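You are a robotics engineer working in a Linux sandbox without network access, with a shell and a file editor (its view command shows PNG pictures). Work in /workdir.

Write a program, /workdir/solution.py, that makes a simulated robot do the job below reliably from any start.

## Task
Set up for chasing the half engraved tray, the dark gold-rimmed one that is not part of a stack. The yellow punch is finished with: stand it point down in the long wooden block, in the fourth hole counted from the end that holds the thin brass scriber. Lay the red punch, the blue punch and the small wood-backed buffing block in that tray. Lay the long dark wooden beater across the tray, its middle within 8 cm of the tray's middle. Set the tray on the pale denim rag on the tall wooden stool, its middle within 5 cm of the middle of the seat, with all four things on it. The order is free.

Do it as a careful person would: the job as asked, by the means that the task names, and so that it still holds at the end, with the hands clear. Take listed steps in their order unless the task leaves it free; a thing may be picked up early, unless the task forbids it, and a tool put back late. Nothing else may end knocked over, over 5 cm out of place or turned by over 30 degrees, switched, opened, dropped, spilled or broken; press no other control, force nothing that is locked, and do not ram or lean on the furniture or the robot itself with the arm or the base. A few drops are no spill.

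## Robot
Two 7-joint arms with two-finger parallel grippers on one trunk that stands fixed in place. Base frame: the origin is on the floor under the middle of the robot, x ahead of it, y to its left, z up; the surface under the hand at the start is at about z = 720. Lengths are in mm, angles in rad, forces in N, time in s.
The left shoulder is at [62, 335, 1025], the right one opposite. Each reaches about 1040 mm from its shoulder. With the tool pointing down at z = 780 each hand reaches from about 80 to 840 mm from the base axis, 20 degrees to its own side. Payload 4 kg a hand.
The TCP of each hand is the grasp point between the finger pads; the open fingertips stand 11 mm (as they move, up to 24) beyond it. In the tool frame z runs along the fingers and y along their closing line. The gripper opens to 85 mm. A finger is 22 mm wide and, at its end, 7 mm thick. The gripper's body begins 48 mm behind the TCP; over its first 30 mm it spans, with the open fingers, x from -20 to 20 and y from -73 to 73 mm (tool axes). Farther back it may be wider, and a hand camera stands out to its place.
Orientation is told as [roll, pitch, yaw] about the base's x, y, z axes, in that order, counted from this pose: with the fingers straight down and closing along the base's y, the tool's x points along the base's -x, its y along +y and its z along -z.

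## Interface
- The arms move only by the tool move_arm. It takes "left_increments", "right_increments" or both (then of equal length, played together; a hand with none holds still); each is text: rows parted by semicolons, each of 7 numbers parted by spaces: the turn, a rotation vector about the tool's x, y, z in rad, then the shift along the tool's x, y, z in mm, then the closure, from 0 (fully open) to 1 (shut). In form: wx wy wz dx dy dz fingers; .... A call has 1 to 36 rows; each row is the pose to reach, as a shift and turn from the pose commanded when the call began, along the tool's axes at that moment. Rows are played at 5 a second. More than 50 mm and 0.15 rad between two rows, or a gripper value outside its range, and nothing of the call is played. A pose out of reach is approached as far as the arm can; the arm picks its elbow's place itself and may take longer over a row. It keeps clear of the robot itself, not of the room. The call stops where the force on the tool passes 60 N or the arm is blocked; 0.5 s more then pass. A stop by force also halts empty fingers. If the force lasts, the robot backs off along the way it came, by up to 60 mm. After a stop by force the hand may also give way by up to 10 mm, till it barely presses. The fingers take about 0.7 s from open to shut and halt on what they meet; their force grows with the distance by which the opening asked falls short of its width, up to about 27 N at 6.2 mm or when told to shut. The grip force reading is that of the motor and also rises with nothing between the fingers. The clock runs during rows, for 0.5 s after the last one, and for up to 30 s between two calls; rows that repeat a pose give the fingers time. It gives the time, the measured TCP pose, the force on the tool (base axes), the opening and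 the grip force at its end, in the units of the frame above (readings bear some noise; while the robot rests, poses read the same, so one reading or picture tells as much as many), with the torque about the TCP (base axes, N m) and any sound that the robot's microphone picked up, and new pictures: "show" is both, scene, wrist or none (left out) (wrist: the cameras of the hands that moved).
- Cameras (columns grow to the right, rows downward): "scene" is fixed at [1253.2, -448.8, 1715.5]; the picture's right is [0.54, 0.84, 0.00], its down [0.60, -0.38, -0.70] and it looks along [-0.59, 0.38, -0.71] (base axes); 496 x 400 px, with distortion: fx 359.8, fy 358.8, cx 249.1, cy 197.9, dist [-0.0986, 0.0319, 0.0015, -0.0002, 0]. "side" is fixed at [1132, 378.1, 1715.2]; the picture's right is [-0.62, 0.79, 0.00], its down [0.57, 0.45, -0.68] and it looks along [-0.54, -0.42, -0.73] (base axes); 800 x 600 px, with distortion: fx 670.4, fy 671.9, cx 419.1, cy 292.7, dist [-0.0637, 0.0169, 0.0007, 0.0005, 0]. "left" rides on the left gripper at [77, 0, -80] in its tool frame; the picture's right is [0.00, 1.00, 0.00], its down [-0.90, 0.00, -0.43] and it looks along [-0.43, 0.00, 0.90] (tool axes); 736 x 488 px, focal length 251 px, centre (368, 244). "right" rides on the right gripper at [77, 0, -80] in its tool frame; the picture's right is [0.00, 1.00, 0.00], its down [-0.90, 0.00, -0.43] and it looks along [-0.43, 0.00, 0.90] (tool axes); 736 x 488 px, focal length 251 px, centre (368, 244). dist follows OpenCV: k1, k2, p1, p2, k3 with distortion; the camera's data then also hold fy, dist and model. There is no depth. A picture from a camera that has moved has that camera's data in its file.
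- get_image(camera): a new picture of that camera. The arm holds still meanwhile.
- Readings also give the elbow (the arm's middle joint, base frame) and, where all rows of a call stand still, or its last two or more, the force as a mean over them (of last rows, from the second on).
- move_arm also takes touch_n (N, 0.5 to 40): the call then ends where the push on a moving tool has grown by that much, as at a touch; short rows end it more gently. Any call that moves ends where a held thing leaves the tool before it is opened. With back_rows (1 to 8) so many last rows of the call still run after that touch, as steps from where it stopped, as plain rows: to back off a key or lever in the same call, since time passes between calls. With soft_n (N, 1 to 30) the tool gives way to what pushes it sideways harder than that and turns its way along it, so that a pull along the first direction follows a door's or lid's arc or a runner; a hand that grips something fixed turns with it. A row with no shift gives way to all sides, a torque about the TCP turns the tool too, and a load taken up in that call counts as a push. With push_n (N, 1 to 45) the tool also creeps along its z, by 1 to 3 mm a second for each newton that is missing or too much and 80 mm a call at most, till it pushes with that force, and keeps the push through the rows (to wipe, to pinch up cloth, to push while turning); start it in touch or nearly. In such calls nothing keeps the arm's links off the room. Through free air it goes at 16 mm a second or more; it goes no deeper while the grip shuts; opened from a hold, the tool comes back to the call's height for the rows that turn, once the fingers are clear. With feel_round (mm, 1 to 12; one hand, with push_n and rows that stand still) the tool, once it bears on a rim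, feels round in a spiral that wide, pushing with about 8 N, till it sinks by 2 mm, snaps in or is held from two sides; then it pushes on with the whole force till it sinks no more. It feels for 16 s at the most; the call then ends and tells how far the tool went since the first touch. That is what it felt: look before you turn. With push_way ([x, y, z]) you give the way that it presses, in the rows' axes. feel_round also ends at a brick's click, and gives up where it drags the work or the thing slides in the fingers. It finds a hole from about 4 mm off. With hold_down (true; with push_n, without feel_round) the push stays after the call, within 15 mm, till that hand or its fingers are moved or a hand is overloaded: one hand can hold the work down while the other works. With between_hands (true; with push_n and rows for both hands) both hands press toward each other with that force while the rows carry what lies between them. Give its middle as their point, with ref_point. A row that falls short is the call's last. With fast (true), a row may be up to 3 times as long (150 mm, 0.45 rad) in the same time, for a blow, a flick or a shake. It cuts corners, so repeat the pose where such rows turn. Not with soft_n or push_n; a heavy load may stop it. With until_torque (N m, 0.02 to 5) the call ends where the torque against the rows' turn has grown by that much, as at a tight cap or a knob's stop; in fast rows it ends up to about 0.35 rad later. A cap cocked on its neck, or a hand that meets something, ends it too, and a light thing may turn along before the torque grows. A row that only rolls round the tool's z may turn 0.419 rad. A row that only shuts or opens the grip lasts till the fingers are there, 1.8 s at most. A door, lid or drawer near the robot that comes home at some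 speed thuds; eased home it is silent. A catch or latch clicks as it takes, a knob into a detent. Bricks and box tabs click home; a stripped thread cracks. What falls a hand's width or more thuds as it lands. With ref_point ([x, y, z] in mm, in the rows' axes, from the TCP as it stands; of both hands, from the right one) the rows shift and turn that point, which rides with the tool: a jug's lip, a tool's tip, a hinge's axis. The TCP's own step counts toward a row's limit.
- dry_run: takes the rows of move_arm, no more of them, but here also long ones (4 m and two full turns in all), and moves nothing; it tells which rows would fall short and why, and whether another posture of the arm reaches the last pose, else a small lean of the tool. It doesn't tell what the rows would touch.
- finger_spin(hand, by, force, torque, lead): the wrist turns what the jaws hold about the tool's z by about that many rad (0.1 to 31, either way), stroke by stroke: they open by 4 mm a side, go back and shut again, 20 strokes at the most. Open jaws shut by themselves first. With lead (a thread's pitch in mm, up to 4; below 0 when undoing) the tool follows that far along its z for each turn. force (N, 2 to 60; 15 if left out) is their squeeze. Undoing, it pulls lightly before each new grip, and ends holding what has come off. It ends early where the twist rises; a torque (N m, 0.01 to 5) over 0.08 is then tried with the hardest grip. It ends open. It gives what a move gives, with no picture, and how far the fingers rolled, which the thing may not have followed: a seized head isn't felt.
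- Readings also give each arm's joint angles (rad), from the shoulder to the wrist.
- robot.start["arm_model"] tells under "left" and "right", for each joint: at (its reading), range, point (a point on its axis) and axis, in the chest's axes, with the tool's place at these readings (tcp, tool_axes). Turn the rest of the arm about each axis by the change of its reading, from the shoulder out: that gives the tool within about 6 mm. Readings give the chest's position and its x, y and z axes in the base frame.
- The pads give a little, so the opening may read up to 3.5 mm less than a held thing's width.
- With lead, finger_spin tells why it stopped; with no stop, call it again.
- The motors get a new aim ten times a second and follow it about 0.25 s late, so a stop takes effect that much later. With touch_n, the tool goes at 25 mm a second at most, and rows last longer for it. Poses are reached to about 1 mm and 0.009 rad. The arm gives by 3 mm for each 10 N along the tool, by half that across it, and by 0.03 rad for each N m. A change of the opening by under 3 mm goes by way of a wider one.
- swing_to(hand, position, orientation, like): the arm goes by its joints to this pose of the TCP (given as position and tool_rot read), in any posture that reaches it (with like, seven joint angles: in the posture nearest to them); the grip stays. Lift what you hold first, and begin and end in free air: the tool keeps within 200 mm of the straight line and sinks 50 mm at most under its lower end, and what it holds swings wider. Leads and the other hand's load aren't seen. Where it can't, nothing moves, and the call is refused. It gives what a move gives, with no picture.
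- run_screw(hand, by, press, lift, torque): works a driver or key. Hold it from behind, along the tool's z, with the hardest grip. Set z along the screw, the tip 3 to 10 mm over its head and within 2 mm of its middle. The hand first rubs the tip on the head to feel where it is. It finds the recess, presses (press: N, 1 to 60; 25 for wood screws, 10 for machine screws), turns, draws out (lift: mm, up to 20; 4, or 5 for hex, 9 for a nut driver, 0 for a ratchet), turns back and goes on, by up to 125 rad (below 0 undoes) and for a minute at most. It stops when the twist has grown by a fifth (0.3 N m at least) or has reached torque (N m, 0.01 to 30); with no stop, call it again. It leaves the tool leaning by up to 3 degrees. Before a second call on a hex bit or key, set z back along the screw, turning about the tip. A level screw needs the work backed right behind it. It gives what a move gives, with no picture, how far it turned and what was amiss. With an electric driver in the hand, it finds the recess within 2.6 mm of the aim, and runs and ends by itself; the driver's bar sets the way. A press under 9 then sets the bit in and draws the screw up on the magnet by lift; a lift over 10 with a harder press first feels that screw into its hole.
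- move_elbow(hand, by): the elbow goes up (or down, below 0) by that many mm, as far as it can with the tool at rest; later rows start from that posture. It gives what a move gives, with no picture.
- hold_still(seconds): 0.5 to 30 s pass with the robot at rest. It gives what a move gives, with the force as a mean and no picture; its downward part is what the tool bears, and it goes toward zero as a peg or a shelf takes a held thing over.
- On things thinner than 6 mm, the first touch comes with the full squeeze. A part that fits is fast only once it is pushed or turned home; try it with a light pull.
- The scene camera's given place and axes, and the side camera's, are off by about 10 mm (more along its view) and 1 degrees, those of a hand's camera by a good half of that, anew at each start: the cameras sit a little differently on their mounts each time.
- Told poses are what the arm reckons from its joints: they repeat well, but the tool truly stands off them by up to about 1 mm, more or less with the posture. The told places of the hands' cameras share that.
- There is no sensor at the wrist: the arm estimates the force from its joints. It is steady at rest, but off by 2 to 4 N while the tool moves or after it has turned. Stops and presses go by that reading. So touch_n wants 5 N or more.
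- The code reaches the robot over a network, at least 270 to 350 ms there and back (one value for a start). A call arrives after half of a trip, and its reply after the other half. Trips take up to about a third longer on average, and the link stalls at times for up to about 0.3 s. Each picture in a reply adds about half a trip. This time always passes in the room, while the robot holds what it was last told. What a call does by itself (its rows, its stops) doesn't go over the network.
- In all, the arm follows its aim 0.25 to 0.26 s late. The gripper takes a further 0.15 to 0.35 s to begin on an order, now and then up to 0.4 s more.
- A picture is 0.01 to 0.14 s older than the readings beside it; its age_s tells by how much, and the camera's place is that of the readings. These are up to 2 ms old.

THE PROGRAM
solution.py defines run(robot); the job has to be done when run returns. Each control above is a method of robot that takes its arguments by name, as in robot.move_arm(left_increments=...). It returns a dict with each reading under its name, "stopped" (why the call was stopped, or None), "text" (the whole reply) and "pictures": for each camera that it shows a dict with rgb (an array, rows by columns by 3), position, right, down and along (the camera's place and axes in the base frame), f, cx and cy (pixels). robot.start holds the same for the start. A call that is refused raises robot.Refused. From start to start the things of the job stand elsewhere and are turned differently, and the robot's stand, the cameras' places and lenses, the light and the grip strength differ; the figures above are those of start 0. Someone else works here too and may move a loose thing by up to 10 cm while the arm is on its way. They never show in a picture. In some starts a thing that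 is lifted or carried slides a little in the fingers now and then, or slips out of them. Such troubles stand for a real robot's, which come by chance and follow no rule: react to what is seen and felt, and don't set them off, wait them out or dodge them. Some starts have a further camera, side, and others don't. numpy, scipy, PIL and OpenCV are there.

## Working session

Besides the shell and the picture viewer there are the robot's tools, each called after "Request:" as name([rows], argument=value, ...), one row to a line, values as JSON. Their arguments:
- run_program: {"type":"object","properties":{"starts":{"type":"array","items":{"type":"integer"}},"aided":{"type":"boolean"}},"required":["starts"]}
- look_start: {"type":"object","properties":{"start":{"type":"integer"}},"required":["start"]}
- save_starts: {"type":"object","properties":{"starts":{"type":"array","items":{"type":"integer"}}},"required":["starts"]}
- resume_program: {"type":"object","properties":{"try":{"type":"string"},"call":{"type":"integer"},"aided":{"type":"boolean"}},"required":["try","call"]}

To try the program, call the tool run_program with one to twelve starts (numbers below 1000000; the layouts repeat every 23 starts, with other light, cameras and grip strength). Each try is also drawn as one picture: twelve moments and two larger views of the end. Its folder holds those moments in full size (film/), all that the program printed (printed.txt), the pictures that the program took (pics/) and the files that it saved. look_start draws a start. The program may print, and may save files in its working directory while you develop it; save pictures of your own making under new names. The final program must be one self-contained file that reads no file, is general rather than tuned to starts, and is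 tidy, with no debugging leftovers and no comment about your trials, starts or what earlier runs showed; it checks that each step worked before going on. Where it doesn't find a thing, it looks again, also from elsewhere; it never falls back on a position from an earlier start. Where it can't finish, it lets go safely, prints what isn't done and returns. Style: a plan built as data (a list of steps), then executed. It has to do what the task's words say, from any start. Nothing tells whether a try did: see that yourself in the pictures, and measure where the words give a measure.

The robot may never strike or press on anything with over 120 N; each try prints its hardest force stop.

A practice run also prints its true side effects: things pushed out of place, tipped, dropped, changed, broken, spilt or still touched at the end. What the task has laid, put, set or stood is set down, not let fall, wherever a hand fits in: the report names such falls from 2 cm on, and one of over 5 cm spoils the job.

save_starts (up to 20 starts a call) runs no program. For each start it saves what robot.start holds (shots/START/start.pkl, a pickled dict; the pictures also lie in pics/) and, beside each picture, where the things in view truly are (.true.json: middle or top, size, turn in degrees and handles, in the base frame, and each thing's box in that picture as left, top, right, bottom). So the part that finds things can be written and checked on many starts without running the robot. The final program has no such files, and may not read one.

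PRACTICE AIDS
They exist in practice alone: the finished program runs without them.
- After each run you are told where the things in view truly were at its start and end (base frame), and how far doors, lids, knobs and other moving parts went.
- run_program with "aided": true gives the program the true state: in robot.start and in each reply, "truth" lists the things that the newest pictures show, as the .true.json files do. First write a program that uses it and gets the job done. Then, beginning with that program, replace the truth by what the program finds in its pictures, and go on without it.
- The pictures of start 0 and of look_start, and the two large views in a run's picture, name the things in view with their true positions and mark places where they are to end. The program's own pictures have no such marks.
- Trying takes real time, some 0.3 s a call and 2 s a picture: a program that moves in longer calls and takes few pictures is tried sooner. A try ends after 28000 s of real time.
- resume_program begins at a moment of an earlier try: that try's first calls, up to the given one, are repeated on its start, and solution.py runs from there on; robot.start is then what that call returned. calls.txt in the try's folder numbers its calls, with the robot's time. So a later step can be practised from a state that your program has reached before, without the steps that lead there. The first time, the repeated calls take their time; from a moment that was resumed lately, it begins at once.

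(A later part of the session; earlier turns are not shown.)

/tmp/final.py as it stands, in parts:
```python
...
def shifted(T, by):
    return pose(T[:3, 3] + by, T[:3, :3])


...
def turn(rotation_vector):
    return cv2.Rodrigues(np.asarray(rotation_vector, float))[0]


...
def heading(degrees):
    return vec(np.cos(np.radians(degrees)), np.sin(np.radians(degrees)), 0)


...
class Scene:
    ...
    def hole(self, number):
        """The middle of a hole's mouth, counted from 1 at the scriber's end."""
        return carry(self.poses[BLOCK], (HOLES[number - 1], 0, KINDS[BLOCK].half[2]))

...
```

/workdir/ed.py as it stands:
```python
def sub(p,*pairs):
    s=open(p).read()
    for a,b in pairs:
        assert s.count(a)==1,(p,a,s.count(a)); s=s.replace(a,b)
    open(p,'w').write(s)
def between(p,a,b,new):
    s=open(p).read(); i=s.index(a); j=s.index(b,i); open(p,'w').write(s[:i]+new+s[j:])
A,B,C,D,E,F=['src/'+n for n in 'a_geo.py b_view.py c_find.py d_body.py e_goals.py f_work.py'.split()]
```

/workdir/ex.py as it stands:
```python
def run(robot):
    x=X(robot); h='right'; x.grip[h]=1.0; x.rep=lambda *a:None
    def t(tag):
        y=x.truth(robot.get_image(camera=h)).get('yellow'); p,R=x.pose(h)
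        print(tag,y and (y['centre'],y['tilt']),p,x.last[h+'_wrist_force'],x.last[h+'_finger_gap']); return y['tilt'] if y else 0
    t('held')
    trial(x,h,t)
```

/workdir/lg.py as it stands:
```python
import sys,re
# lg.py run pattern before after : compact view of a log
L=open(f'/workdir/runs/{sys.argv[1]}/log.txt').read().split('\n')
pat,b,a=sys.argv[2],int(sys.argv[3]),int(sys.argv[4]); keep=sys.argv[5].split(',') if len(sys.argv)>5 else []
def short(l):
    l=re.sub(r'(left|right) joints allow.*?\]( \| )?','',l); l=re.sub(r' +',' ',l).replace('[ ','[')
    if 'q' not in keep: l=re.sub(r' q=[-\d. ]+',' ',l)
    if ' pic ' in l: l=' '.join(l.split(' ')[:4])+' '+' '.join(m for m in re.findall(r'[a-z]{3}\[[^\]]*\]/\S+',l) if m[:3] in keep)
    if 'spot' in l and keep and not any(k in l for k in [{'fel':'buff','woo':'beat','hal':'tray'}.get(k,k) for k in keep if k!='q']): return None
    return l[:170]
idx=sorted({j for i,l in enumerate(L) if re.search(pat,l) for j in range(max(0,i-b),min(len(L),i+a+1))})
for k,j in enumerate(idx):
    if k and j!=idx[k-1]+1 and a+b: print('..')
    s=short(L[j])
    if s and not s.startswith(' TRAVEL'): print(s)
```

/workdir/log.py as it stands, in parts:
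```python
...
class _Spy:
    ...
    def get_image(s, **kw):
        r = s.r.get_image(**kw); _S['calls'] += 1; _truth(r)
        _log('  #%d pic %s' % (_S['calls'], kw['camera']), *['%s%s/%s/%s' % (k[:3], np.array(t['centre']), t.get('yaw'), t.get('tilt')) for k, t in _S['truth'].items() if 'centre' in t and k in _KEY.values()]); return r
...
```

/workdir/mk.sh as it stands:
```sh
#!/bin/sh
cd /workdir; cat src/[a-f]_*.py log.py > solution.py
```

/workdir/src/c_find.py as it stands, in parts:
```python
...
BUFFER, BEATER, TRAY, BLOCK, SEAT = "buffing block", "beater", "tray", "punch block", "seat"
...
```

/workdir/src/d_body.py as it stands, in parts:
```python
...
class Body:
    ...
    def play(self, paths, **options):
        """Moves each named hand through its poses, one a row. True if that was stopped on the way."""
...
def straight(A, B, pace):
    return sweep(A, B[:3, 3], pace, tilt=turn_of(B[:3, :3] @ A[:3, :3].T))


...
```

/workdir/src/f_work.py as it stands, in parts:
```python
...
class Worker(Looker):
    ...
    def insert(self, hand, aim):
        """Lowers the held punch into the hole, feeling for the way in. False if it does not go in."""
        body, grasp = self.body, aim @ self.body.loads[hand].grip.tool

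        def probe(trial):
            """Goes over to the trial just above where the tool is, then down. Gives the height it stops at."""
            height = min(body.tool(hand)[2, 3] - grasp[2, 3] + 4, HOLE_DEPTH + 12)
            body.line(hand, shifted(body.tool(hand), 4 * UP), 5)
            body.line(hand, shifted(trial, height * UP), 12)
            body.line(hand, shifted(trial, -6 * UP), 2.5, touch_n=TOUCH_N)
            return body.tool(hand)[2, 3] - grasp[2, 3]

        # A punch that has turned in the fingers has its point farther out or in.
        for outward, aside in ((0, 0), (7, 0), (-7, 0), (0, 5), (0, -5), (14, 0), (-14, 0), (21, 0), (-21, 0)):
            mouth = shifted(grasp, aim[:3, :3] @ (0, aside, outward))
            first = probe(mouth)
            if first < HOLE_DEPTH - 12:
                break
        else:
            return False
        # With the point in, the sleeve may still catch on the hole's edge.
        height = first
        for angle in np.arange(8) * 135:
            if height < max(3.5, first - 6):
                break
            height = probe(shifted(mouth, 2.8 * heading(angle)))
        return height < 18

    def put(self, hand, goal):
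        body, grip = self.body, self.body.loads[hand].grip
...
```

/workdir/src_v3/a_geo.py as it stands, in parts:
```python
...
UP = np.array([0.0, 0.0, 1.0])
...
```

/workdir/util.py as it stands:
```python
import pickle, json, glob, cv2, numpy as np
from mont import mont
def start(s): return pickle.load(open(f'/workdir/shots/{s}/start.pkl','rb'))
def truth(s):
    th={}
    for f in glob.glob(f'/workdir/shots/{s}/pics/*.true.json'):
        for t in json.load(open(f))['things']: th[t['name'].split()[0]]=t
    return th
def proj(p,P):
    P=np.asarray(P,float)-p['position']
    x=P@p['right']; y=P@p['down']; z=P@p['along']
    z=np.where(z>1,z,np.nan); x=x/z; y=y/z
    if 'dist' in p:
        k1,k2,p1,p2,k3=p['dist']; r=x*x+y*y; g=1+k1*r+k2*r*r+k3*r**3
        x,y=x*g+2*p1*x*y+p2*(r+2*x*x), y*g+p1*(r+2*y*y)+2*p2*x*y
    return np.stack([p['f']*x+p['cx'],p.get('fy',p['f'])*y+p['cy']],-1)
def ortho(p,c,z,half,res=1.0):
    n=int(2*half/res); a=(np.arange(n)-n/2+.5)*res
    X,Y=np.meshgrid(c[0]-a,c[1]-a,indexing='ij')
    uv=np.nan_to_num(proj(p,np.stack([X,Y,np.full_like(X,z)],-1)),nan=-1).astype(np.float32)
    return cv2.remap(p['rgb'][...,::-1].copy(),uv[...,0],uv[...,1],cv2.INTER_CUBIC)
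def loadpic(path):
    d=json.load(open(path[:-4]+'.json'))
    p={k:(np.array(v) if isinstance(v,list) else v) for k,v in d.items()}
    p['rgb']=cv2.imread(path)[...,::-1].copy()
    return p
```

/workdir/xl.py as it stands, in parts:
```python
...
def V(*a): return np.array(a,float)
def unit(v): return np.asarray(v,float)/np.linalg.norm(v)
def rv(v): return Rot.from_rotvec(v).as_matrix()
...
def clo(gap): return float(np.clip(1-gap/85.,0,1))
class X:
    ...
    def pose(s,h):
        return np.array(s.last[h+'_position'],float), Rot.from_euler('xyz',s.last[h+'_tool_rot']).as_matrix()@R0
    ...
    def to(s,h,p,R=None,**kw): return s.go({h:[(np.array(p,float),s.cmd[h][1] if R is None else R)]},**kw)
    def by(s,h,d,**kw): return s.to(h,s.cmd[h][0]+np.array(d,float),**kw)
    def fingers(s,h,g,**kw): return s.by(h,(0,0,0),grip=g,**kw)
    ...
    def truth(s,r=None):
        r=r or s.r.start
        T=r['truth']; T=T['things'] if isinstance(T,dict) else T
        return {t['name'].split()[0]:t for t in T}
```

Request:
resume_program(try="018_start16", call=49, aided=true)

```text
start 16: the program ran to its end; ended at 263 s after 106 calls; force stops 0; side effects: none; picture: runs/023_start16/film.png
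truly, at the start (base frame, mm): yellow dot punch middle [502.0, -50.0, 737.0], turned -90.0 degrees; third hole from the left in the punch block top [530.0, 270.0, 728.0], turned -90.0 degrees; red scale punch middle [342.0, 170.0, 726.0], turned 0.0 degrees; half engraved tray middle [530.0, -50.0, 741.0], turned -90.0 degrees; blue ring punch middle [530.0, 310.0, 776.0], turned -90.0 degrees; felt buffing block middle [333.0, 307.0, 737.0], turned 132.0 degrees; wooden beater middle [525.0, -429.0, 735.0], turned -173.0 degrees; seat of the work stool top [945.0, 182.0, 1076.0], turned -90.0 degrees
truly, at the end (base frame, mm): yellow dot punch middle [524.0, 264.0, 772.0], turned 137.0 degrees; third hole from the left in the punch block top [529.0, 269.0, 728.0], turned -90.0 degrees; red scale punch middle [342.0, 170.0, 726.0], turned 0.0 degrees; half engraved tray middle [530.0, -50.0, 741.0], turned -90.0 degrees; blue ring punch middle [525.0, -139.0, 737.0], turned -95.0 degrees; felt buffing block middle [333.0, 307.0, 737.0], turned 132.0 degrees; wooden beater middle [525.0, -429.0, 735.0], turned -173.0 degrees; seat of the work stool top [945.0, 182.0, 1076.0], turned -90.0 degrees; punch block middle [529.0, 249.0, 741.0], turned -90.0 degrees; white line punch middle [527.0, 189.0, 776.0], turned -86.0 degrees; brass scriber middle [530.0, 160.0, 786.0], turned -89.0 degrees; knotted plastic bag middle [384.0, 545.0, 740.0]; plain tray middle [667.0, 571.0, 807.0], turned 108.0 degrees; plain tray middle [667.0, 572.0, 796.0], turned 54.0 degrees; plain tray middle [668.0, 571.0, 785.0], turned -144.0 degrees; plain tray middle [662.0, 572.0, 763.0], turned 108.0 degrees
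held ([531.0, 272.0, 776.0], 0) [513.4 259.7 787.7] [-1.1, -0.7, 4.0] 12.3
(0, 0) [-2. -3. 49.] 3 [1.4, 3.2, 0.5] -> [-3. -3. 48.] 4
(-2.5, 0) [-1. -1. 48.] 3 [0.4, -0.3, 0.5] -> [-4. -5. 45.] 19
(2.5, 0) [-3. -3. 49.] 2 [2.1, 1.4, 0.9] -> [-4. -4. 48.] 4
(0, 2.3) [ 0. -4. 49.] 3 [-0.7, 3.2, 0.4] -> [-6. -4. 46.] 17
(0, -2.3) [-3. -2. 48.] 3 [-1.5, -0.2, -1.3] -> [-3. -7. 46.] 17
(-1.8, 1.8) [ 0. -3. 49.] 3 [-1.8, -0.5, 2.2] -> [-6. -6. 44.] 22
    >> ['right hand out of reach, approached as far as the arm can: row 5 (row 5: the arm would meet the other arm; short by 2.0 mm and 0.052 rad)']
(1.8, -1.8) [-6. -6. 44.] 22 [-1.2, -1.0, 2.2] -> [-6. -6. 44.] 22
    >> ['right hand out of reach, approached as far as the arm can: row 2 (row 2: the arm would meet the other arm; short by 3.0 mm and 0.07 rad)']
(-1.8, -1.8) [-6. -6. 44.] 22 [-2.1, 0.0, 0.7] -> [-6. -6. 44.] 22
    >> ['right hand out of reach, approached as far as the arm can: row 2 (row 2: the arm would meet the other arm; short by 3.0 mm and 0.07 rad)']
(1.8, 1.8) [-6. -6. 44.] 22 [-1.5, 0.5, 1.4] -> [-6. -6. 44.] 22
    >> ['right hand out of reach, approached as far as the arm can: row 2 (row 2: the arm would meet the other arm; short by 4.0 mm and 0.07 rad)']
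(-3.2, 0) [-6. -6. 44.] 22 [-1.0, 0.5, 1.1] -> [-6. -6. 44.] 22
    >> ['right hand out of reach, approached as far as the arm can: row 2 (row 2: the arm would meet the other arm; short by 3.0 mm and 0.07 rad)']
(3.2, 0) [-6. -6. 44.] 22 [0.3, -0.4, 0.8] -> [-6. -6. 44.] 22
    >> ['right hand out of reach, approached as far as the arm can: row 2 (row 2: the arm would meet the other arm; short by 3.0 mm and 0.07 rad)']
(-1.2, 0) [-6. -6. 44.] 22 [0.2, -0.8, 0.8] -> [-6. -6. 44.] 22
    >> ['right hand out of reach, approached as far as the arm can: row 2 (row 2: the arm would meet the other arm; short by 3.0 mm and 0.07 rad)']
(1.2, 0) [-6. -6. 44.] 22 [0.1, -0.1, 1.1] -> [-6. -6. 44.] 22
```

```bash
cd /workdir; cat > tr.py <<'E'
def trial(x,h,t):
    up=V(0,0,1); d=unit(V(-1,-1,0)); n=np.cross(up,d); res=[]; hole=V(530,270,728)
    x.by(h,(0,0,3.3),step=2); x.by('left',(0,120,60))
    for off,lean,back in ((6.5,1.5,1.0),):
      for a,b in ((0,0),(-2.5,0),(2.5,0),(0,2.3),(0,-2.3),(-1.8,1.8),(1.8,-1.8),(-1.8,-1.8),(1.8,1.8),(-3.2,0),(3.2,0),(-1.2,0),(1.2,0)):
        T=x.truth(x.r.get_image(camera=h)); y=T['yellow']; c=V(*y['centre']); p,R=x.pose(h); x.cmd[h]=(p,R)
        if 'third' in T: hole=V(*T['third'].get('top',T['third'].get('centre')))
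        u=-unit(R[:,2]*V(1,1,0)); s=np.sign((c-hole)@u) or 1
        Q=rv(np.cross(up,u)*s*np.radians(y['tilt'])); Q2=rv(n*np.radians(lean))
        c2=hole+48.6*up+a*d+b*n; D=Q.T
        x.by(h,(0,0,2),step=2); x.to(h,c2+D@(p-c)+2*up,D@R,step=2,rstep=0.04); x.by(h,(0,0,-2),step=2)
        p,R=x.cmd[h]; m=c2-14*up
        x.to(h,m+off*d+Q2@(p-m),Q2@R,step=2); F0=x.last[h+'_wrist_force']; x.by(h,-back*d)
        y=x.truth(x.r.get_image(camera=h))['yellow']; F=x.last[h+'_wrist_force']
        x.fingers(h,clo(37)); y2=x.truth(x.r.get_image(camera=h))['yellow']
        print((a,b),hole[:2],V(*y['centre'])-hole,y['tilt'],F0,F,'->',V(*y2['centre'])-hole,y2['tilt'])
        x.fingers(h,1.0)
E
cat xl.py ex.py tr.py > solution.py
```

```text
(no output)
```

Request:
resume_program(try="018_start16", call=49, aided=true)

```text
start 16: the program ran to its end; ended at 310 s after 133 calls; force stops 0; side effects: none; picture: runs/024_start16/film.png
truly, at the start (base frame, mm): yellow dot punch middle [502.0, -50.0, 737.0], turned -90.0 degrees; third hole from the left in the punch block top [530.0, 270.0, 728.0], turned -90.0 degrees; red scale punch middle [342.0, 170.0, 726.0], turned 0.0 degrees; half engraved tray middle [530.0, -50.0, 741.0], turned -90.0 degrees; blue ring punch middle [530.0, 310.0, 776.0], turned -90.0 degrees; felt buffing block middle [333.0, 307.0, 737.0], turned 132.0 degrees; wooden beater middle [525.0, -429.0, 735.0], turned -173.0 degrees; seat of the work stool top [945.0, 182.0, 1076.0], turned -90.0 degrees
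truly, at the end (base frame, mm): yellow dot punch middle [493.0, 253.0, 772.0], turned 141.0 degrees; third hole from the left in the punch block top [497.0, 258.0, 728.0], turned -82.0 degrees; red scale punch middle [342.0, 170.0, 726.0], turned 0.0 degrees; half engraved tray middle [530.0, -52.0, 741.0], turned -90.0 degrees; blue ring punch middle [525.0, -141.0, 737.0], turned -95.0 degrees; felt buffing block middle [333.0, 307.0, 737.0], turned 132.0 degrees; wooden beater middle [525.0, -429.0, 735.0], turned -173.0 degrees; seat of the work stool top [945.0, 182.0, 1076.0], turned -90.0 degrees; punch block middle [499.0, 239.0, 741.0], turned -82.0 degrees; white line punch middle [504.0, 178.0, 775.0], turned -82.0 degrees; brass scriber middle [522.0, 152.0, 783.0], turned -53.0 degrees; plain tray middle [672.0, 587.0, 952.0], turned 36.0 degrees; plain tray middle [675.0, 594.0, 963.0], turned -72.0 degrees; plain tray middle [677.0, 600.0, 974.0], turned -162.0 degrees; plain tray middle [670.0, 585.0, 941.0], turned -90.0 degrees; plain tray middle [667.0, 583.0, 930.0], turned 36.0 degrees
held ([531.0, 272.0, 776.0], 0) [513.4 259.7 787.7] [-1.1, -0.7, 4.0] 12.3
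(0, 0) [530. 270.] [-4. -4. 48.] 2 [2.5, 2.6, -0.8] [1.9, 2.0, -0.6] -> [-4. -4. 48.] 2
(-2.5, 0) [528. 268.] [-2. -2. 48.] 2 [0.6, 2.7, -0.4] [-0.2, 1.1, -0.2] -> [-2. -2. 48.] 2
(2.5, 0) [528. 268.] [-5. -6. 49.] 2 [2.6, 4.7, 1.4] [1.3, 4.0, 0.5] -> [-5. -6. 48.] 3
(0, 2.3) [525. 265.] [-3. -4. 49.] 2 [-0.3, 4.5, -1.1] [-1.4, 3.6, -1.4] -> [-2. -4. 48.] 3
(0, -2.3) [524. 263.] [-3. -2. 48.] 8 [3.0, 0.1, 1.4] [2.6, -0.5, 1.2] -> [-4. -5. 45.] 20
(-1.8, 1.8) [524. 263.] [-1. -3. 49.] 3 [1.1, 0.8, 0.2] [-1.2, 1.1, -1.0] -> [-3. -3. 47.] 8
(1.8, -1.8) [524. 263.] [-4. -3. 50.] 8 [2.6, 2.5, 0.0] [1.4, 0.7, 0.4] -> [-5. -5. 44.] 22
(-1.8, -1.8) [524. 263.] [-2. -2. 49.] 7 [3.2, -1.9, 0.6] [0.5, -1.6, -0.2] -> [-5. -5. 44.] 22
    >> ['right hand out of reach, approached as far as the arm can: row 10 (row 10: joint 4 at its end (1 is at the shoulder); short by 5.0 mm and 0.07 rad)']
(1.8, 1.8) [524. 263.] [-5. -5. 44.] 22 [1.7, 2.1, 2.0] [1.2, 1.2, 2.3] -> [-5. -5. 44.] 22
    >> ['right hand out of reach, approached as far as the arm can: row 3 (row 3: joint 4 at its end (1 is at the shoulder); short by 5.0 mm and 0.035 rad)']
(-3.2, 0) [524. 263.] [-8. -7. 44.] 23 [2.8, 3.0, 1.9] [2.1, 2.4, 1.7] -> [-8. -7. 44.] 22
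    >> ['right hand out of reach, approached as far as the arm can: row 3 (row 3: joint 4 at its end (1 is at the shoulder); short by 5.0 mm and 0.052 rad)', 'stopped in row 3 (right hand): the held thing left the tool; the commanded pose is now the measured one']
(3.2, 0) [520. 261.] [-10.  -7.  44.] 23 [3.5, 5.2, 2.1] [1.8, 2.5, 3.3] -> [-10.  -7.  44.] 22
    >> ['right hand out of reach, approached as far as the arm can: row 3 (row 3: joint 4 at its end (1 is at the shoulder); short by 4.0 mm and 0.052 rad)']
(-1.2, 0) [515. 259.] [-9. -7. 44.] 23 [3.9, 6.4, 3.3] [3.4, 5.0, 3.5] -> [-10.  -6.  44.] 22
    >> ['right hand out of reach, approached as far as the arm can: row 3 (row 3: joint 4 at its end (1 is at the shoulder); short by 5.0 mm and 0.052 rad)']
(1.2, 0) [510. 258.] [-10.  -7.  44.] 23 [4.4, 1.7, 2.2] [3.1, 0.1, 3.0] -> [-18.  -2.  45.] 19
```

```bash
cd /workdir; python - <<'E'
from ed import *
sub(F,('shifted(trial, -6 * UP), 2.5','shifted(trial, -12 * UP), 2.5'),
('''        return height < 18

''','''        if height < 18:
            self.nestle(hand, aim)
        return height < 18

    def nestle(self, hand, aim):
        """Leans the punch lightly into a corner of its hole. Let go without that, it may topple and skid to a slant."""
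        corners = [self.scene.poses[BLOCK][:3, :3] @ heading(angle) for angle in range(45, 360, 90)]
        corner, tool = max(corners, key=lambda way: way @ aim[:3, 2]), self.body.tool(hand)
        leant = pose(tool[:3, 3] + UP + 7 * corner, turn(np.radians(1.5) * np.cross(UP, corner)) @ tool[:3, :3])
        self.body.play({hand: np.array([shifted(tool, UP), *straight(shifted(tool, UP), leant, 2), leant, shifted(leant, -corner)])})

'''))
E
python fake.py 0 | tail -2; ./mk.sh
```

```text
Done.
0 t=286 calls=95 cpu=14 blue r az37/l64 >169 yell r az-0/l18 >20 red  l az0/l0 >-11 buff l az85/l0 >-11 beat r az177/l0 >169 [3s d=0 side110/sk10/sw12/in side-90/sk-30/sw12/out]
```

Request:
run_program(starts=[16,101,102,104,105,106], aided=true)

```text
start 16: the program ran to its end; ended at 698 s after 218 calls; force stops 0; side effects: none; picture: runs/025_start16/film.png
truly, at the start (base frame, mm): yellow dot punch middle [502.0, -50.0, 737.0], turned -90.0 degrees; third hole from the left in the punch block top [530.0, 270.0, 728.0], turned -90.0 degrees; red scale punch middle [342.0, 170.0, 726.0], turned 0.0 degrees; half engraved tray middle [530.0, -50.0, 741.0], turned -90.0 degrees; blue ring punch middle [530.0, 310.0, 776.0], turned -90.0 degrees; felt buffing block middle [333.0, 307.0, 737.0], turned 132.0 degrees; wooden beater middle [525.0, -429.0, 735.0], turned -173.0 degrees; seat of the work stool top [945.0, 182.0, 1076.0], turned -90.0 degrees
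truly, at the end (base frame, mm): yellow dot punch middle [528.0, 268.0, 776.0], turned 68.0 degrees; third hole from the left in the punch block top [530.0, 270.0, 728.0], turned -90.0 degrees; red scale punch middle [937.0, 130.0, 1093.0], turned 85.0 degrees; half engraved tray middle [938.0, 170.0, 1096.0], turned -90.0 degrees; blue ring punch middle [930.0, 83.0, 1093.0], turned -95.0 degrees; felt buffing block middle [947.0, 242.0, 1103.0], turned -6.0 degrees; wooden beater middle [956.0, 125.0, 1120.0], turned -48.0 degrees; seat of the work stool top [945.0, 182.0, 1076.0], turned -90.0 degrees; knotted plastic bag middle [384.0, 545.0, 740.0]; plain tray middle [672.0, 587.0, 952.0], turned 36.0 degrees; plain tray middle [675.0, 594.0, 963.0], turned -72.0 degrees; plain tray middle [677.0, 600.0, 974.0], turned -162.0 degrees; plain tray middle [670.0, 585.0, 941.0], turned -90.0 degrees; plain tray middle [667.0, 583.0, 930.0], turned 36.0 degrees; plain tray middle [667.0, 580.0, 918.0], turned 72.0 degrees; plain tray middle [666.0, 581.0, 907.0], turned 144.0 degrees
Setback: the yellow punch is no longer in the right hand.
Setback: a hand was stopped on its way: stopped in row 1 (right hand): the held thing left the tool; the commanded pose is now the measured one.
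Setback: the fingers did not get the red punch.
Setback: the red punch is no longer in the left hand.
Setback: the red punch is not where it was seen before.
Setback: the beater is no longer in the right hand.
Done.

start 101: the program ran to its end; ended at 1048 s after 331 calls; force stops 0; side effects: none; picture: runs/025_start101/film.png
truly, at the start (base frame, mm): yellow dot punch middle [452.0, 0.0, 737.0], turned -90.0 degrees; third hole from the left in the punch block top [480.0, 320.0, 728.0], turned -90.0 degrees; red scale punch middle [292.0, 220.0, 726.0], turned 0.0 degrees; half engraved tray middle [480.0, 0.0, 741.0], turned -90.0 degrees; blue ring punch middle [480.0, 360.0, 776.0], turned -90.0 degrees; felt buffing block middle [273.0, 379.0, 737.0], turned 10.0 degrees; wooden beater middle [719.0, -407.0, 735.0], turned 145.0 degrees; seat of the work stool top [895.0, 232.0, 1076.0], turned -90.0 degrees
truly, at the end (base frame, mm): yellow dot punch middle [477.0, 315.0, 776.0], turned 114.0 degrees; third hole from the left in the punch block top [479.0, 318.0, 728.0], turned -90.0 degrees; red scale punch middle [889.0, 172.0, 1092.0], turned 3.0 degrees; half engraved tray middle [890.0, 218.0, 1096.0], turned -91.0 degrees; blue ring punch middle [884.0, 127.0, 1093.0], turned -91.0 degrees; felt buffing block middle [893.0, 291.0, 1103.0], turned -2.0 degrees; wooden beater middle [901.0, 175.0, 1122.0], turned -49.0 degrees; seat of the work stool top [895.0, 232.0, 1076.0], turned -90.0 degrees; plain tray middle [622.0, 637.0, 952.0], turned 36.0 degrees; plain tray middle [625.0, 644.0, 963.0], turned -72.0 degrees; plain tray middle [620.0, 635.0, 941.0], turned -90.0 degrees; plain tray middle [627.0,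 650.0, 974.0], turned -162.0 degrees; plain tray middle [617.0, 633.0, 930.0], turned 36.0 degrees; knotted plastic bag middle [334.0, 595.0, 740.0]; plain tray middle [617.0, 630.0, 918.0], turned 72.0 degrees; green star punch middle [302.0, -520.0, 726.0], turned -90.0 degrees
truly, parts that move: cooler handle turns from 0 (shut) to 126 (open) degrees: -0 at the start, -0 to -0 on the way, -0 at the end
Setback: the beater is not where it was seen before.
Setback: the red punch is not where it was seen before.
Setback: the red punch is not where it was seen before.
Setback: the red punch is not where it was seen before.
Setback: the red punch is not where it was seen before.
Setback: the red punch is not where it was seen before.
Setback: the red punch is not where it was seen before.
Setback: the red punch is not where it was seen before.
Setback: the red punch is nowhere to be seen.
Setback: the red punch is not where it was seen before.
Setback: the red punch is not where it was seen before.
Not done: the red punch was not seen to lie in the tray.

start 102: the program ran to its end; ended at 509 s after 152 calls; force stops 0; side effects: none; picture: runs/025_start102/film.png
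truly, at the start (base frame, mm): yellow dot punch middle [502.0, 0.0, 737.0], turned -90.0 degrees; third hole from the left in the punch block top [530.0, 320.0, 728.0], turned -90.0 degrees; red scale punch middle [342.0, 220.0, 726.0], turned 0.0 degrees; half engraved tray middle [530.0, 0.0, 741.0], turned -90.0 degrees; blue ring punch middle [530.0, 360.0, 776.0], turned -90.0 degrees; felt buffing block middle [402.0, 323.0, 737.0], turned 155.0 degrees; wooden beater middle [436.0, -389.0, 735.0], turned 7.0 degrees; seat of the work stool top [945.0, 232.0, 1076.0], turned -90.0 degrees
truly, at the end (base frame, mm): yellow dot punch middle [526.0, 316.0, 776.0], turned 111.0 degrees; third hole from the left in the punch block top [528.0, 319.0, 728.0], turned -90.0 degrees; red scale punch middle [926.0, 169.0, 1092.0], turned -13.0 degrees; half engraved tray middle [937.0, 214.0, 1096.0], turned -103.0 degrees; blue ring punch middle [916.0, 127.0, 1093.0], turned 78.0 degrees; felt buffing block middle [951.0, 285.0, 1103.0], turned -12.0 degrees; wooden beater middle [901.0, 234.0, 1123.0], turned -56.0 degrees; seat of the work stool top [945.0, 232.0, 1076.0], turned -90.0 degrees; knotted plastic bag middle [384.0, 595.0, 740.0]; green star punch middle [352.0, -520.0, 726.0], turned -90.0 degrees; white line punch middle [526.0, 239.0, 776.0], turned -90.0 degrees; brass scriber middle [529.0, 210.0, 786.0], turned -89.0 degrees; plain tray middle [672.0, 637.0, 952.0], turned 36.0 degrees; plain tray middle [670.0, 635.0, 941.0], turned -90.0 degrees; plain tray middle [675.0, 644.0, 963.0], turned -72.0 degrees; plain tray middle [677.0, 650.0, 974.0], turned -162.0 degrees
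Setback: the blue punch is no longer in the right hand.
Setback: the beater is not where it was seen before.
Done.

start 104: the program ran to its end; ended at 520 s after 180 calls; force stops 0; side effects: none; picture: runs/025_start104/film.png
truly, at the start (base frame, mm): yellow dot punch middle [502.0, -100.0, 737.0], turned -90.0 degrees; third hole from the left in the punch block top [530.0, 220.0, 728.0], turned -90.0 degrees; red scale punch middle [342.0, 120.0, 726.0], turned 0.0 degrees; half engraved tray middle [530.0, -100.0, 741.0], turned -90.0 degrees; blue ring punch middle [530.0, 260.0, 776.0], turned -90.0 degrees; felt buffing block middle [346.0, 225.0, 737.0], turned -146.0 degrees; wooden beater middle [401.0, -430.0, 735.0], turned -42.0 degrees; seat of the work stool top [945.0, 132.0, 1076.0], turned -90.0 degrees
truly, at the end (base frame, mm): yellow dot punch middle [526.0, 215.0, 776.0], turned 113.0 degrees; third hole from the left in the punch block top [528.0, 217.0, 728.0], turned -90.0 degrees; red scale punch middle [932.0, 86.0, 1092.0], turned -9.0 degrees; half engraved tray middle [938.0, 126.0, 1096.0], turned -89.0 degrees; blue ring punch middle [923.0, 40.0, 1093.0], turned -52.0 degrees; felt buffing block middle [951.0, 198.0, 1103.0], turned 170.0 degrees; wooden beater middle [935.0, 126.0, 1129.0], turned -8.0 degrees; seat of the work stool top [945.0, 132.0, 1076.0], turned -90.0 degrees; knotted plastic bag middle [384.0, 495.0, 740.0]; plain tray middle [672.0, 537.0, 952.0], turned 36.0 degrees; plain tray middle [677.0, 550.0, 974.0], turned -162.0 degrees; plain tray middle [675.0, 544.0, 963.0], turned -72.0 degrees; plain tray middle [670.0, 535.0, 941.0], turned -90.0 degrees; plain tray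 middle [667.0, 533.0, 930.0], turned 36.0 degrees; plain tray middle [667.0, 530.0, 918.0], turned 72.0 degrees; plain tray middle [666.0, 531.0, 907.0], turned 144.0 degrees
Setback: the blue punch is no longer in the right hand.
Done.

start 105: the program ran to its end; ended at 503 s after 177 calls; force stops 0; side effects: none; picture: runs/025_start105/film.png
truly, at the start (base frame, mm): yellow dot punch middle [452.0, 0.0, 737.0], turned -90.0 degrees; third hole from the left in the punch block top [480.0, 320.0, 728.0], turned -90.0 degrees; red scale punch middle [292.0, 220.0, 726.0], turned 0.0 degrees; half engraved tray middle [480.0, 0.0, 741.0], turned -90.0 degrees; blue ring punch middle [480.0, 360.0, 776.0], turned -90.0 degrees; felt buffing block middle [345.0, 303.0, 737.0], turned 124.0 degrees; wooden beater middle [335.0, -343.0, 735.0], turned -154.0 degrees; seat of the work stool top [895.0, 232.0, 1076.0], turned -90.0 degrees
truly, at the end (base frame, mm): yellow dot punch middle [476.0, 315.0, 776.0], turned 127.0 degrees; third hole from the left in the punch block top [479.0, 317.0, 728.0], turned -90.0 degrees; red scale punch middle [884.0, 145.0, 1093.0], turned 90.0 degrees; half engraved tray middle [892.0, 219.0, 1096.0], turned -91.0 degrees; blue ring punch middle [887.0, 131.0, 1093.0], turned 89.0 degrees; felt buffing block middle [893.0, 293.0, 1103.0], turned 0.0 degrees; wooden beater middle [891.0, 220.0, 1130.0], turned 179.0 degrees; seat of the work stool top [895.0, 232.0, 1076.0], turned -90.0 degrees; plain tray middle [622.0, 637.0, 952.0], turned 36.0 degrees; plain tray middle [625.0, 644.0, 963.0], turned -72.0 degrees; plain tray middle [620.0, 635.0, 941.0], turned -90.0 degrees; plain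 tray middle [627.0, 650.0, 974.0], turned -162.0 degrees; plain tray middle [617.0, 633.0, 930.0], turned 36.0 degrees; plain tray middle [617.0, 630.0, 918.0], turned 72.0 degrees; knotted plastic bag middle [334.0, 595.0, 740.0]; green star punch middle [302.0, -520.0, 726.0], turned -90.0 degrees
Setback: the red punch is no longer in the left hand.
Setback: the red punch is no longer in the left hand.
Setback: no hand can bring the red punch to its place.
Setback: no hand can bring the red punch to its place.
Setback: the buffing block is not where it was seen before.
Setback: the buffing block is no longer in the left hand.
Setback: no hand can bring the red punch to its place.
Setback: no hand can bring the red punch to its place.
Setback: no hand can bring the red punch to its place.
Setback: no hand can bring the red punch to its place.
Setback: no hand can bring the red punch to its place.
Setback: no hand can bring the red punch to its place.
Setback: no hand can bring the red punch to its place.
Setback: no hand can bring the red punch to its place.
Not done: the red punch was not seen to lie in the tray.

start 106: the program ran to its end; ended at 379 s after 132 calls; force stops 0; side effects: none; picture: runs/025_start106/film.png
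truly, at the start (base frame, mm): yellow dot punch middle [502.0, -100.0, 737.0], turned -90.0 degrees; third hole from the left in the punch block top [530.0, 220.0, 728.0], turned -90.0 degrees; red scale punch middle [342.0, 120.0, 726.0], turned 0.0 degrees; half engraved tray middle [530.0, -100.0, 741.0], turned -90.0 degrees; blue ring punch middle [530.0, 260.0, 776.0], turned -90.0 degrees; felt buffing block middle [347.0, 225.0, 737.0], turned -125.0 degrees; wooden beater middle [613.0, -334.0, 735.0], turned -2.0 degrees; seat of the work stool top [945.0, 132.0, 1076.0], turned -90.0 degrees
truly, at the end (base frame, mm): yellow dot punch middle [526.0, 216.0, 776.0], turned 111.0 degrees; third hole from the left in the punch block top [528.0, 218.0, 728.0], turned -90.0 degrees; red scale punch middle [929.0, 77.0, 1092.0], turned -12.0 degrees; half engraved tray middle [939.0, 125.0, 1096.0], turned -91.0 degrees; blue ring punch middle [920.0, 39.0, 1093.0], turned 78.0 degrees; felt buffing block middle [954.0, 195.0, 1103.0], turned 169.0 degrees; wooden beater middle [940.0, 124.0, 1129.0], turned -11.0 degrees; seat of the work stool top [945.0, 132.0, 1076.0], turned -90.0 degrees; knotted plastic bag middle [384.0, 495.0, 740.0]; plain tray middle [672.0, 537.0, 952.0], turned 36.0 degrees; plain tray middle [677.0, 550.0, 974.0], turned -162.0 degrees; plain tray middle [675.0, 544.0, 963.0], turned -72.0 degrees; plain tray middle [670.0, 535.0, 941.0], turned -90.0 degrees; plain tray middle [667.0, 533.0, 930.0], turned 36.0 degrees; plain tray middle [667.0, 530.0, 918.0], turned 72.0 degrees; plain tray middle [666.0, 531.0, 907.0], turned 144.0 degrees
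Done.
```

```bash
cd /workdir; for s in 101 102; do echo == $s; awk '/STEP beater/{f=1} /STEP tray/{f=0} f' runs/025_start$s/log.txt > /tmp/x.txt; mkdir -p runs/tmp; cp /tmp/x.txt runs/tmp/log.txt; python lg.py tmp . 0 0 woo | cut -c1-125 | head -48; done
```

```text
== 101
STEP beater cpu=32
 #87 move t=279 l n=12 p=[349. 429.2 1101.4] F=[-0.7 -3.1 0.8] gap=85.3 gf=0 
 #88 move t=315 r n=24 p=[820.1 -396.3 1179.6] F=[-1.6 0.9 1.5] gap=65.5 gf=0 
 #89 move t=321 r n=24 p=[712.3 -405.5 881.7] F=[-1. 0.7 -3. ] gap=65.5 gf=0 
 #90 pic right woo[719. -407. 735.]/145.0/0
 spot beater ok 1.18 [716.5 -407.6 735. ] 145 err=[-2.5 -0.6 0. ] yaw -0
SETBACK the beater is not where it was seen before
STEP beater cpu=239
 #91 move t=353 r n=1 p=[699.2 -395. 883.2] F=[0.2 -0.2 -2.9] gap=65.5 gf=0 
 #92 pic right woo[719. -407. 735.]/145.0/0
 spot beater ok 1.19 [716.1 -407.5 735. ] 145 err=[-2.9 -0.5 0. ] yaw -0
 #93 move t=359 r n=5 p=[697.8 -395. 797.5] F=[-0.2 -1.4 -2.7] gap=65.5 gf=0 
 #94 move t=362 r n=11 touch p=[713.7 -404.7 748.6] F=[-0.6 1.9 1. ] gap=65.5 gf=0 
 #95 move t=364 r n=1 p=[712.9 -405.2 748.7] F=[-0.8 2.8 0.3] gap=47.3 gf=29 
 CLOSE beater True tool-grasp [-0.1 0.1 0. ] z [27.9 -19.4 -94. ]
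 #96 move t=366 r n=6 p=[713.1 -405.4 818.7] F=[-0.3 0.3 -4.5] gap=47.3 gf=30 
 #97 move t=375 r n=24 p=[577.1 -193.8 898.4] F=[0.3 0.6 -2.9] gap=47.3 gf=30 
 #98 move t=380 r n=16 p=[481.1 -41.9 897.9] F=[0.9 1.5 -1.1] gap=47.3 gf=30 
 AIM [479. -39.6 774.4] 135
 #99 move t=384 r n=21 touch p=[482. -42.6 795.9] F=[-0.6 1.7 -4.4] gap=47.3 gf=29 
 #100 move t=387 r n=12 touch p=[482.5 -42.3 785.8] F=[1.1 -1. -1.7] gap=47.3 gf=30 stopped in row 8 (right hand): the force 
 LOWER -2.4
 #101 move t=388 r n=1 p=[482.2 -42.5 786. ] F=[1.3 -1.4 0.7] gap=65.5 gf=0 
 #102 move t=391 r n=10 p=[494.4 -54.4 920.7] F=[-0.1 -2. -0.4] gap=65.5 gf=0 
 #103 move t=396 r n=21 p=[350.7 -429.3 1101.4] F=[0.2 -0.9 -1.6] gap=65.5 gf=0 
 #104 move t=400 l n=12 p=[455.4 -17.2 1049.8] F=[1.8 -1.6 -0.9] gap=85.3 gf=0 
 #105 pic left woo[480. -39. 771.]/-45.0/2
 spot beater ok 1.09 [480.2 -41.2 772.8] 135 err=[0.2 -2.2 1.8] yaw -0
== 102
STEP beater cpu=33
 #104 move t=310 l n=11 p=[350.9 430. 1099.7] F=[-0.1 -1.9 0.7] gap=85.2 gf=0 
 #105 move t=336 r n=24 p=[502.1 -369.5 948. ] F=[0.1 0.5 1. ] gap=65.6 gf=0 
 #106 move t=338 r n=3 p=[415.1 -397.2 883.3] F=[-0.4 0.4 1.7] gap=65.6 gf=0 
 #107 pic right woo[436. -389. 735.]/7.0/0
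 spot beater ok 1.14 [434.7 -387.5 735. ] 7 err=[-1.3 1.5 0. ] yaw 0
SETBACK the beater is not where it was seen before
STEP beater cpu=229
 #108 move t=374 r n=24 p=[468. -354.5 864.7] F=[0.1 -1.6 2.8] gap=65.6 gf=0 
 #109 move t=375 r n=4 p=[479.5 -382.1 869.9] F=[-0.1 0.3 1.1] gap=65.6 gf=0 
 #110 pic right woo[436. -389. 735.]/7.0/0
 spot beater ok 1.09 [432.6 -387.4 735. ] 8 err=[-3.4 1.6 0. ] yaw 1
 #111 move t=380 r n=5 p=[476. -382. 784.7] F=[0.6 -1.4 3. ] gap=65.6 gf=0 
 #112 move t=383 r n=11 touch p=[440.3 -386.6 747.7] F=[-0.7 1.3 -1.6] gap=65.6 gf=0 
 #113 move t=385 r n=1 p=[440.4 -386.5 748.1] F=[0. -0.3 -0.9] gap=46.8 gf=24 
 CLOSE beater True tool-grasp [-0.1 -0.1 0.3] z [-70.1 -9.2 -70.7]
 #114 move t=387 r n=6 p=[440.6 -385.8 818.1] F=[-2.3 0.9 -6.3] gap=46.8 gf=23 
 #115 move t=394 r n=15 p=[493. -1.7 896.2] F=[-1.9 1.5 -3.9] gap=46.8 gf=24 
 AIM [488.2 3.8 773.7] 135
 #116 move t=399 r n=21 touch p=[493.1 -2.3 800. ] F=[1.4 1.1 -2.7] gap=46.4 gf=22 stopped in row 21 (right hand): the force 
 LOWER 13.7
 #117 move t=401 r n=2 touch p=[493.9 -1.8 799.8] F=[-0.7 0.6 -0.6] gap=46.4 gf=22 stopped in row 2 (right hand): the force o
 LOWER 13.5
 #118 move t=402 r n=1 p=[493.9 -1.7 799.9] F=[0.5 0.4 -0.8] gap=64.8 gf=0 
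 #119 move t=405 r n=10 p=[520.3 -29.4 920.5] F=[0.5 -0.7 -1.2] gap=64.8 gf=0 
 #120 move t=411 r n=24 p=[763. -414.9 1408.1] F=[0.1 -0.8 -1. ] gap=64.8 gf=0 
 #121 move t=416 r n=18 p=[349.4 -431.4 1099.9] F=[-1.2 1.4 -0.7] gap=64.8 gf=0 
 #122 swin t=420 r n=1 p=[349.2 -431.4 1099.7] F=[-0.7 0.7 -2. ] gap=64.8 gf=0 
 #123 move t=423 l n=11 p=[462.8 23.3 1048.8] F=[0.4 -0.8 -0.6] gap=85.2 gf=0 
 #124 pic left woo[491. 1. 771.]/-45.0/3
 spot beater ok 1.05 [489.1 2.9 773.9] 135 err=[-1.9 1.9 2.9] yaw -0
```

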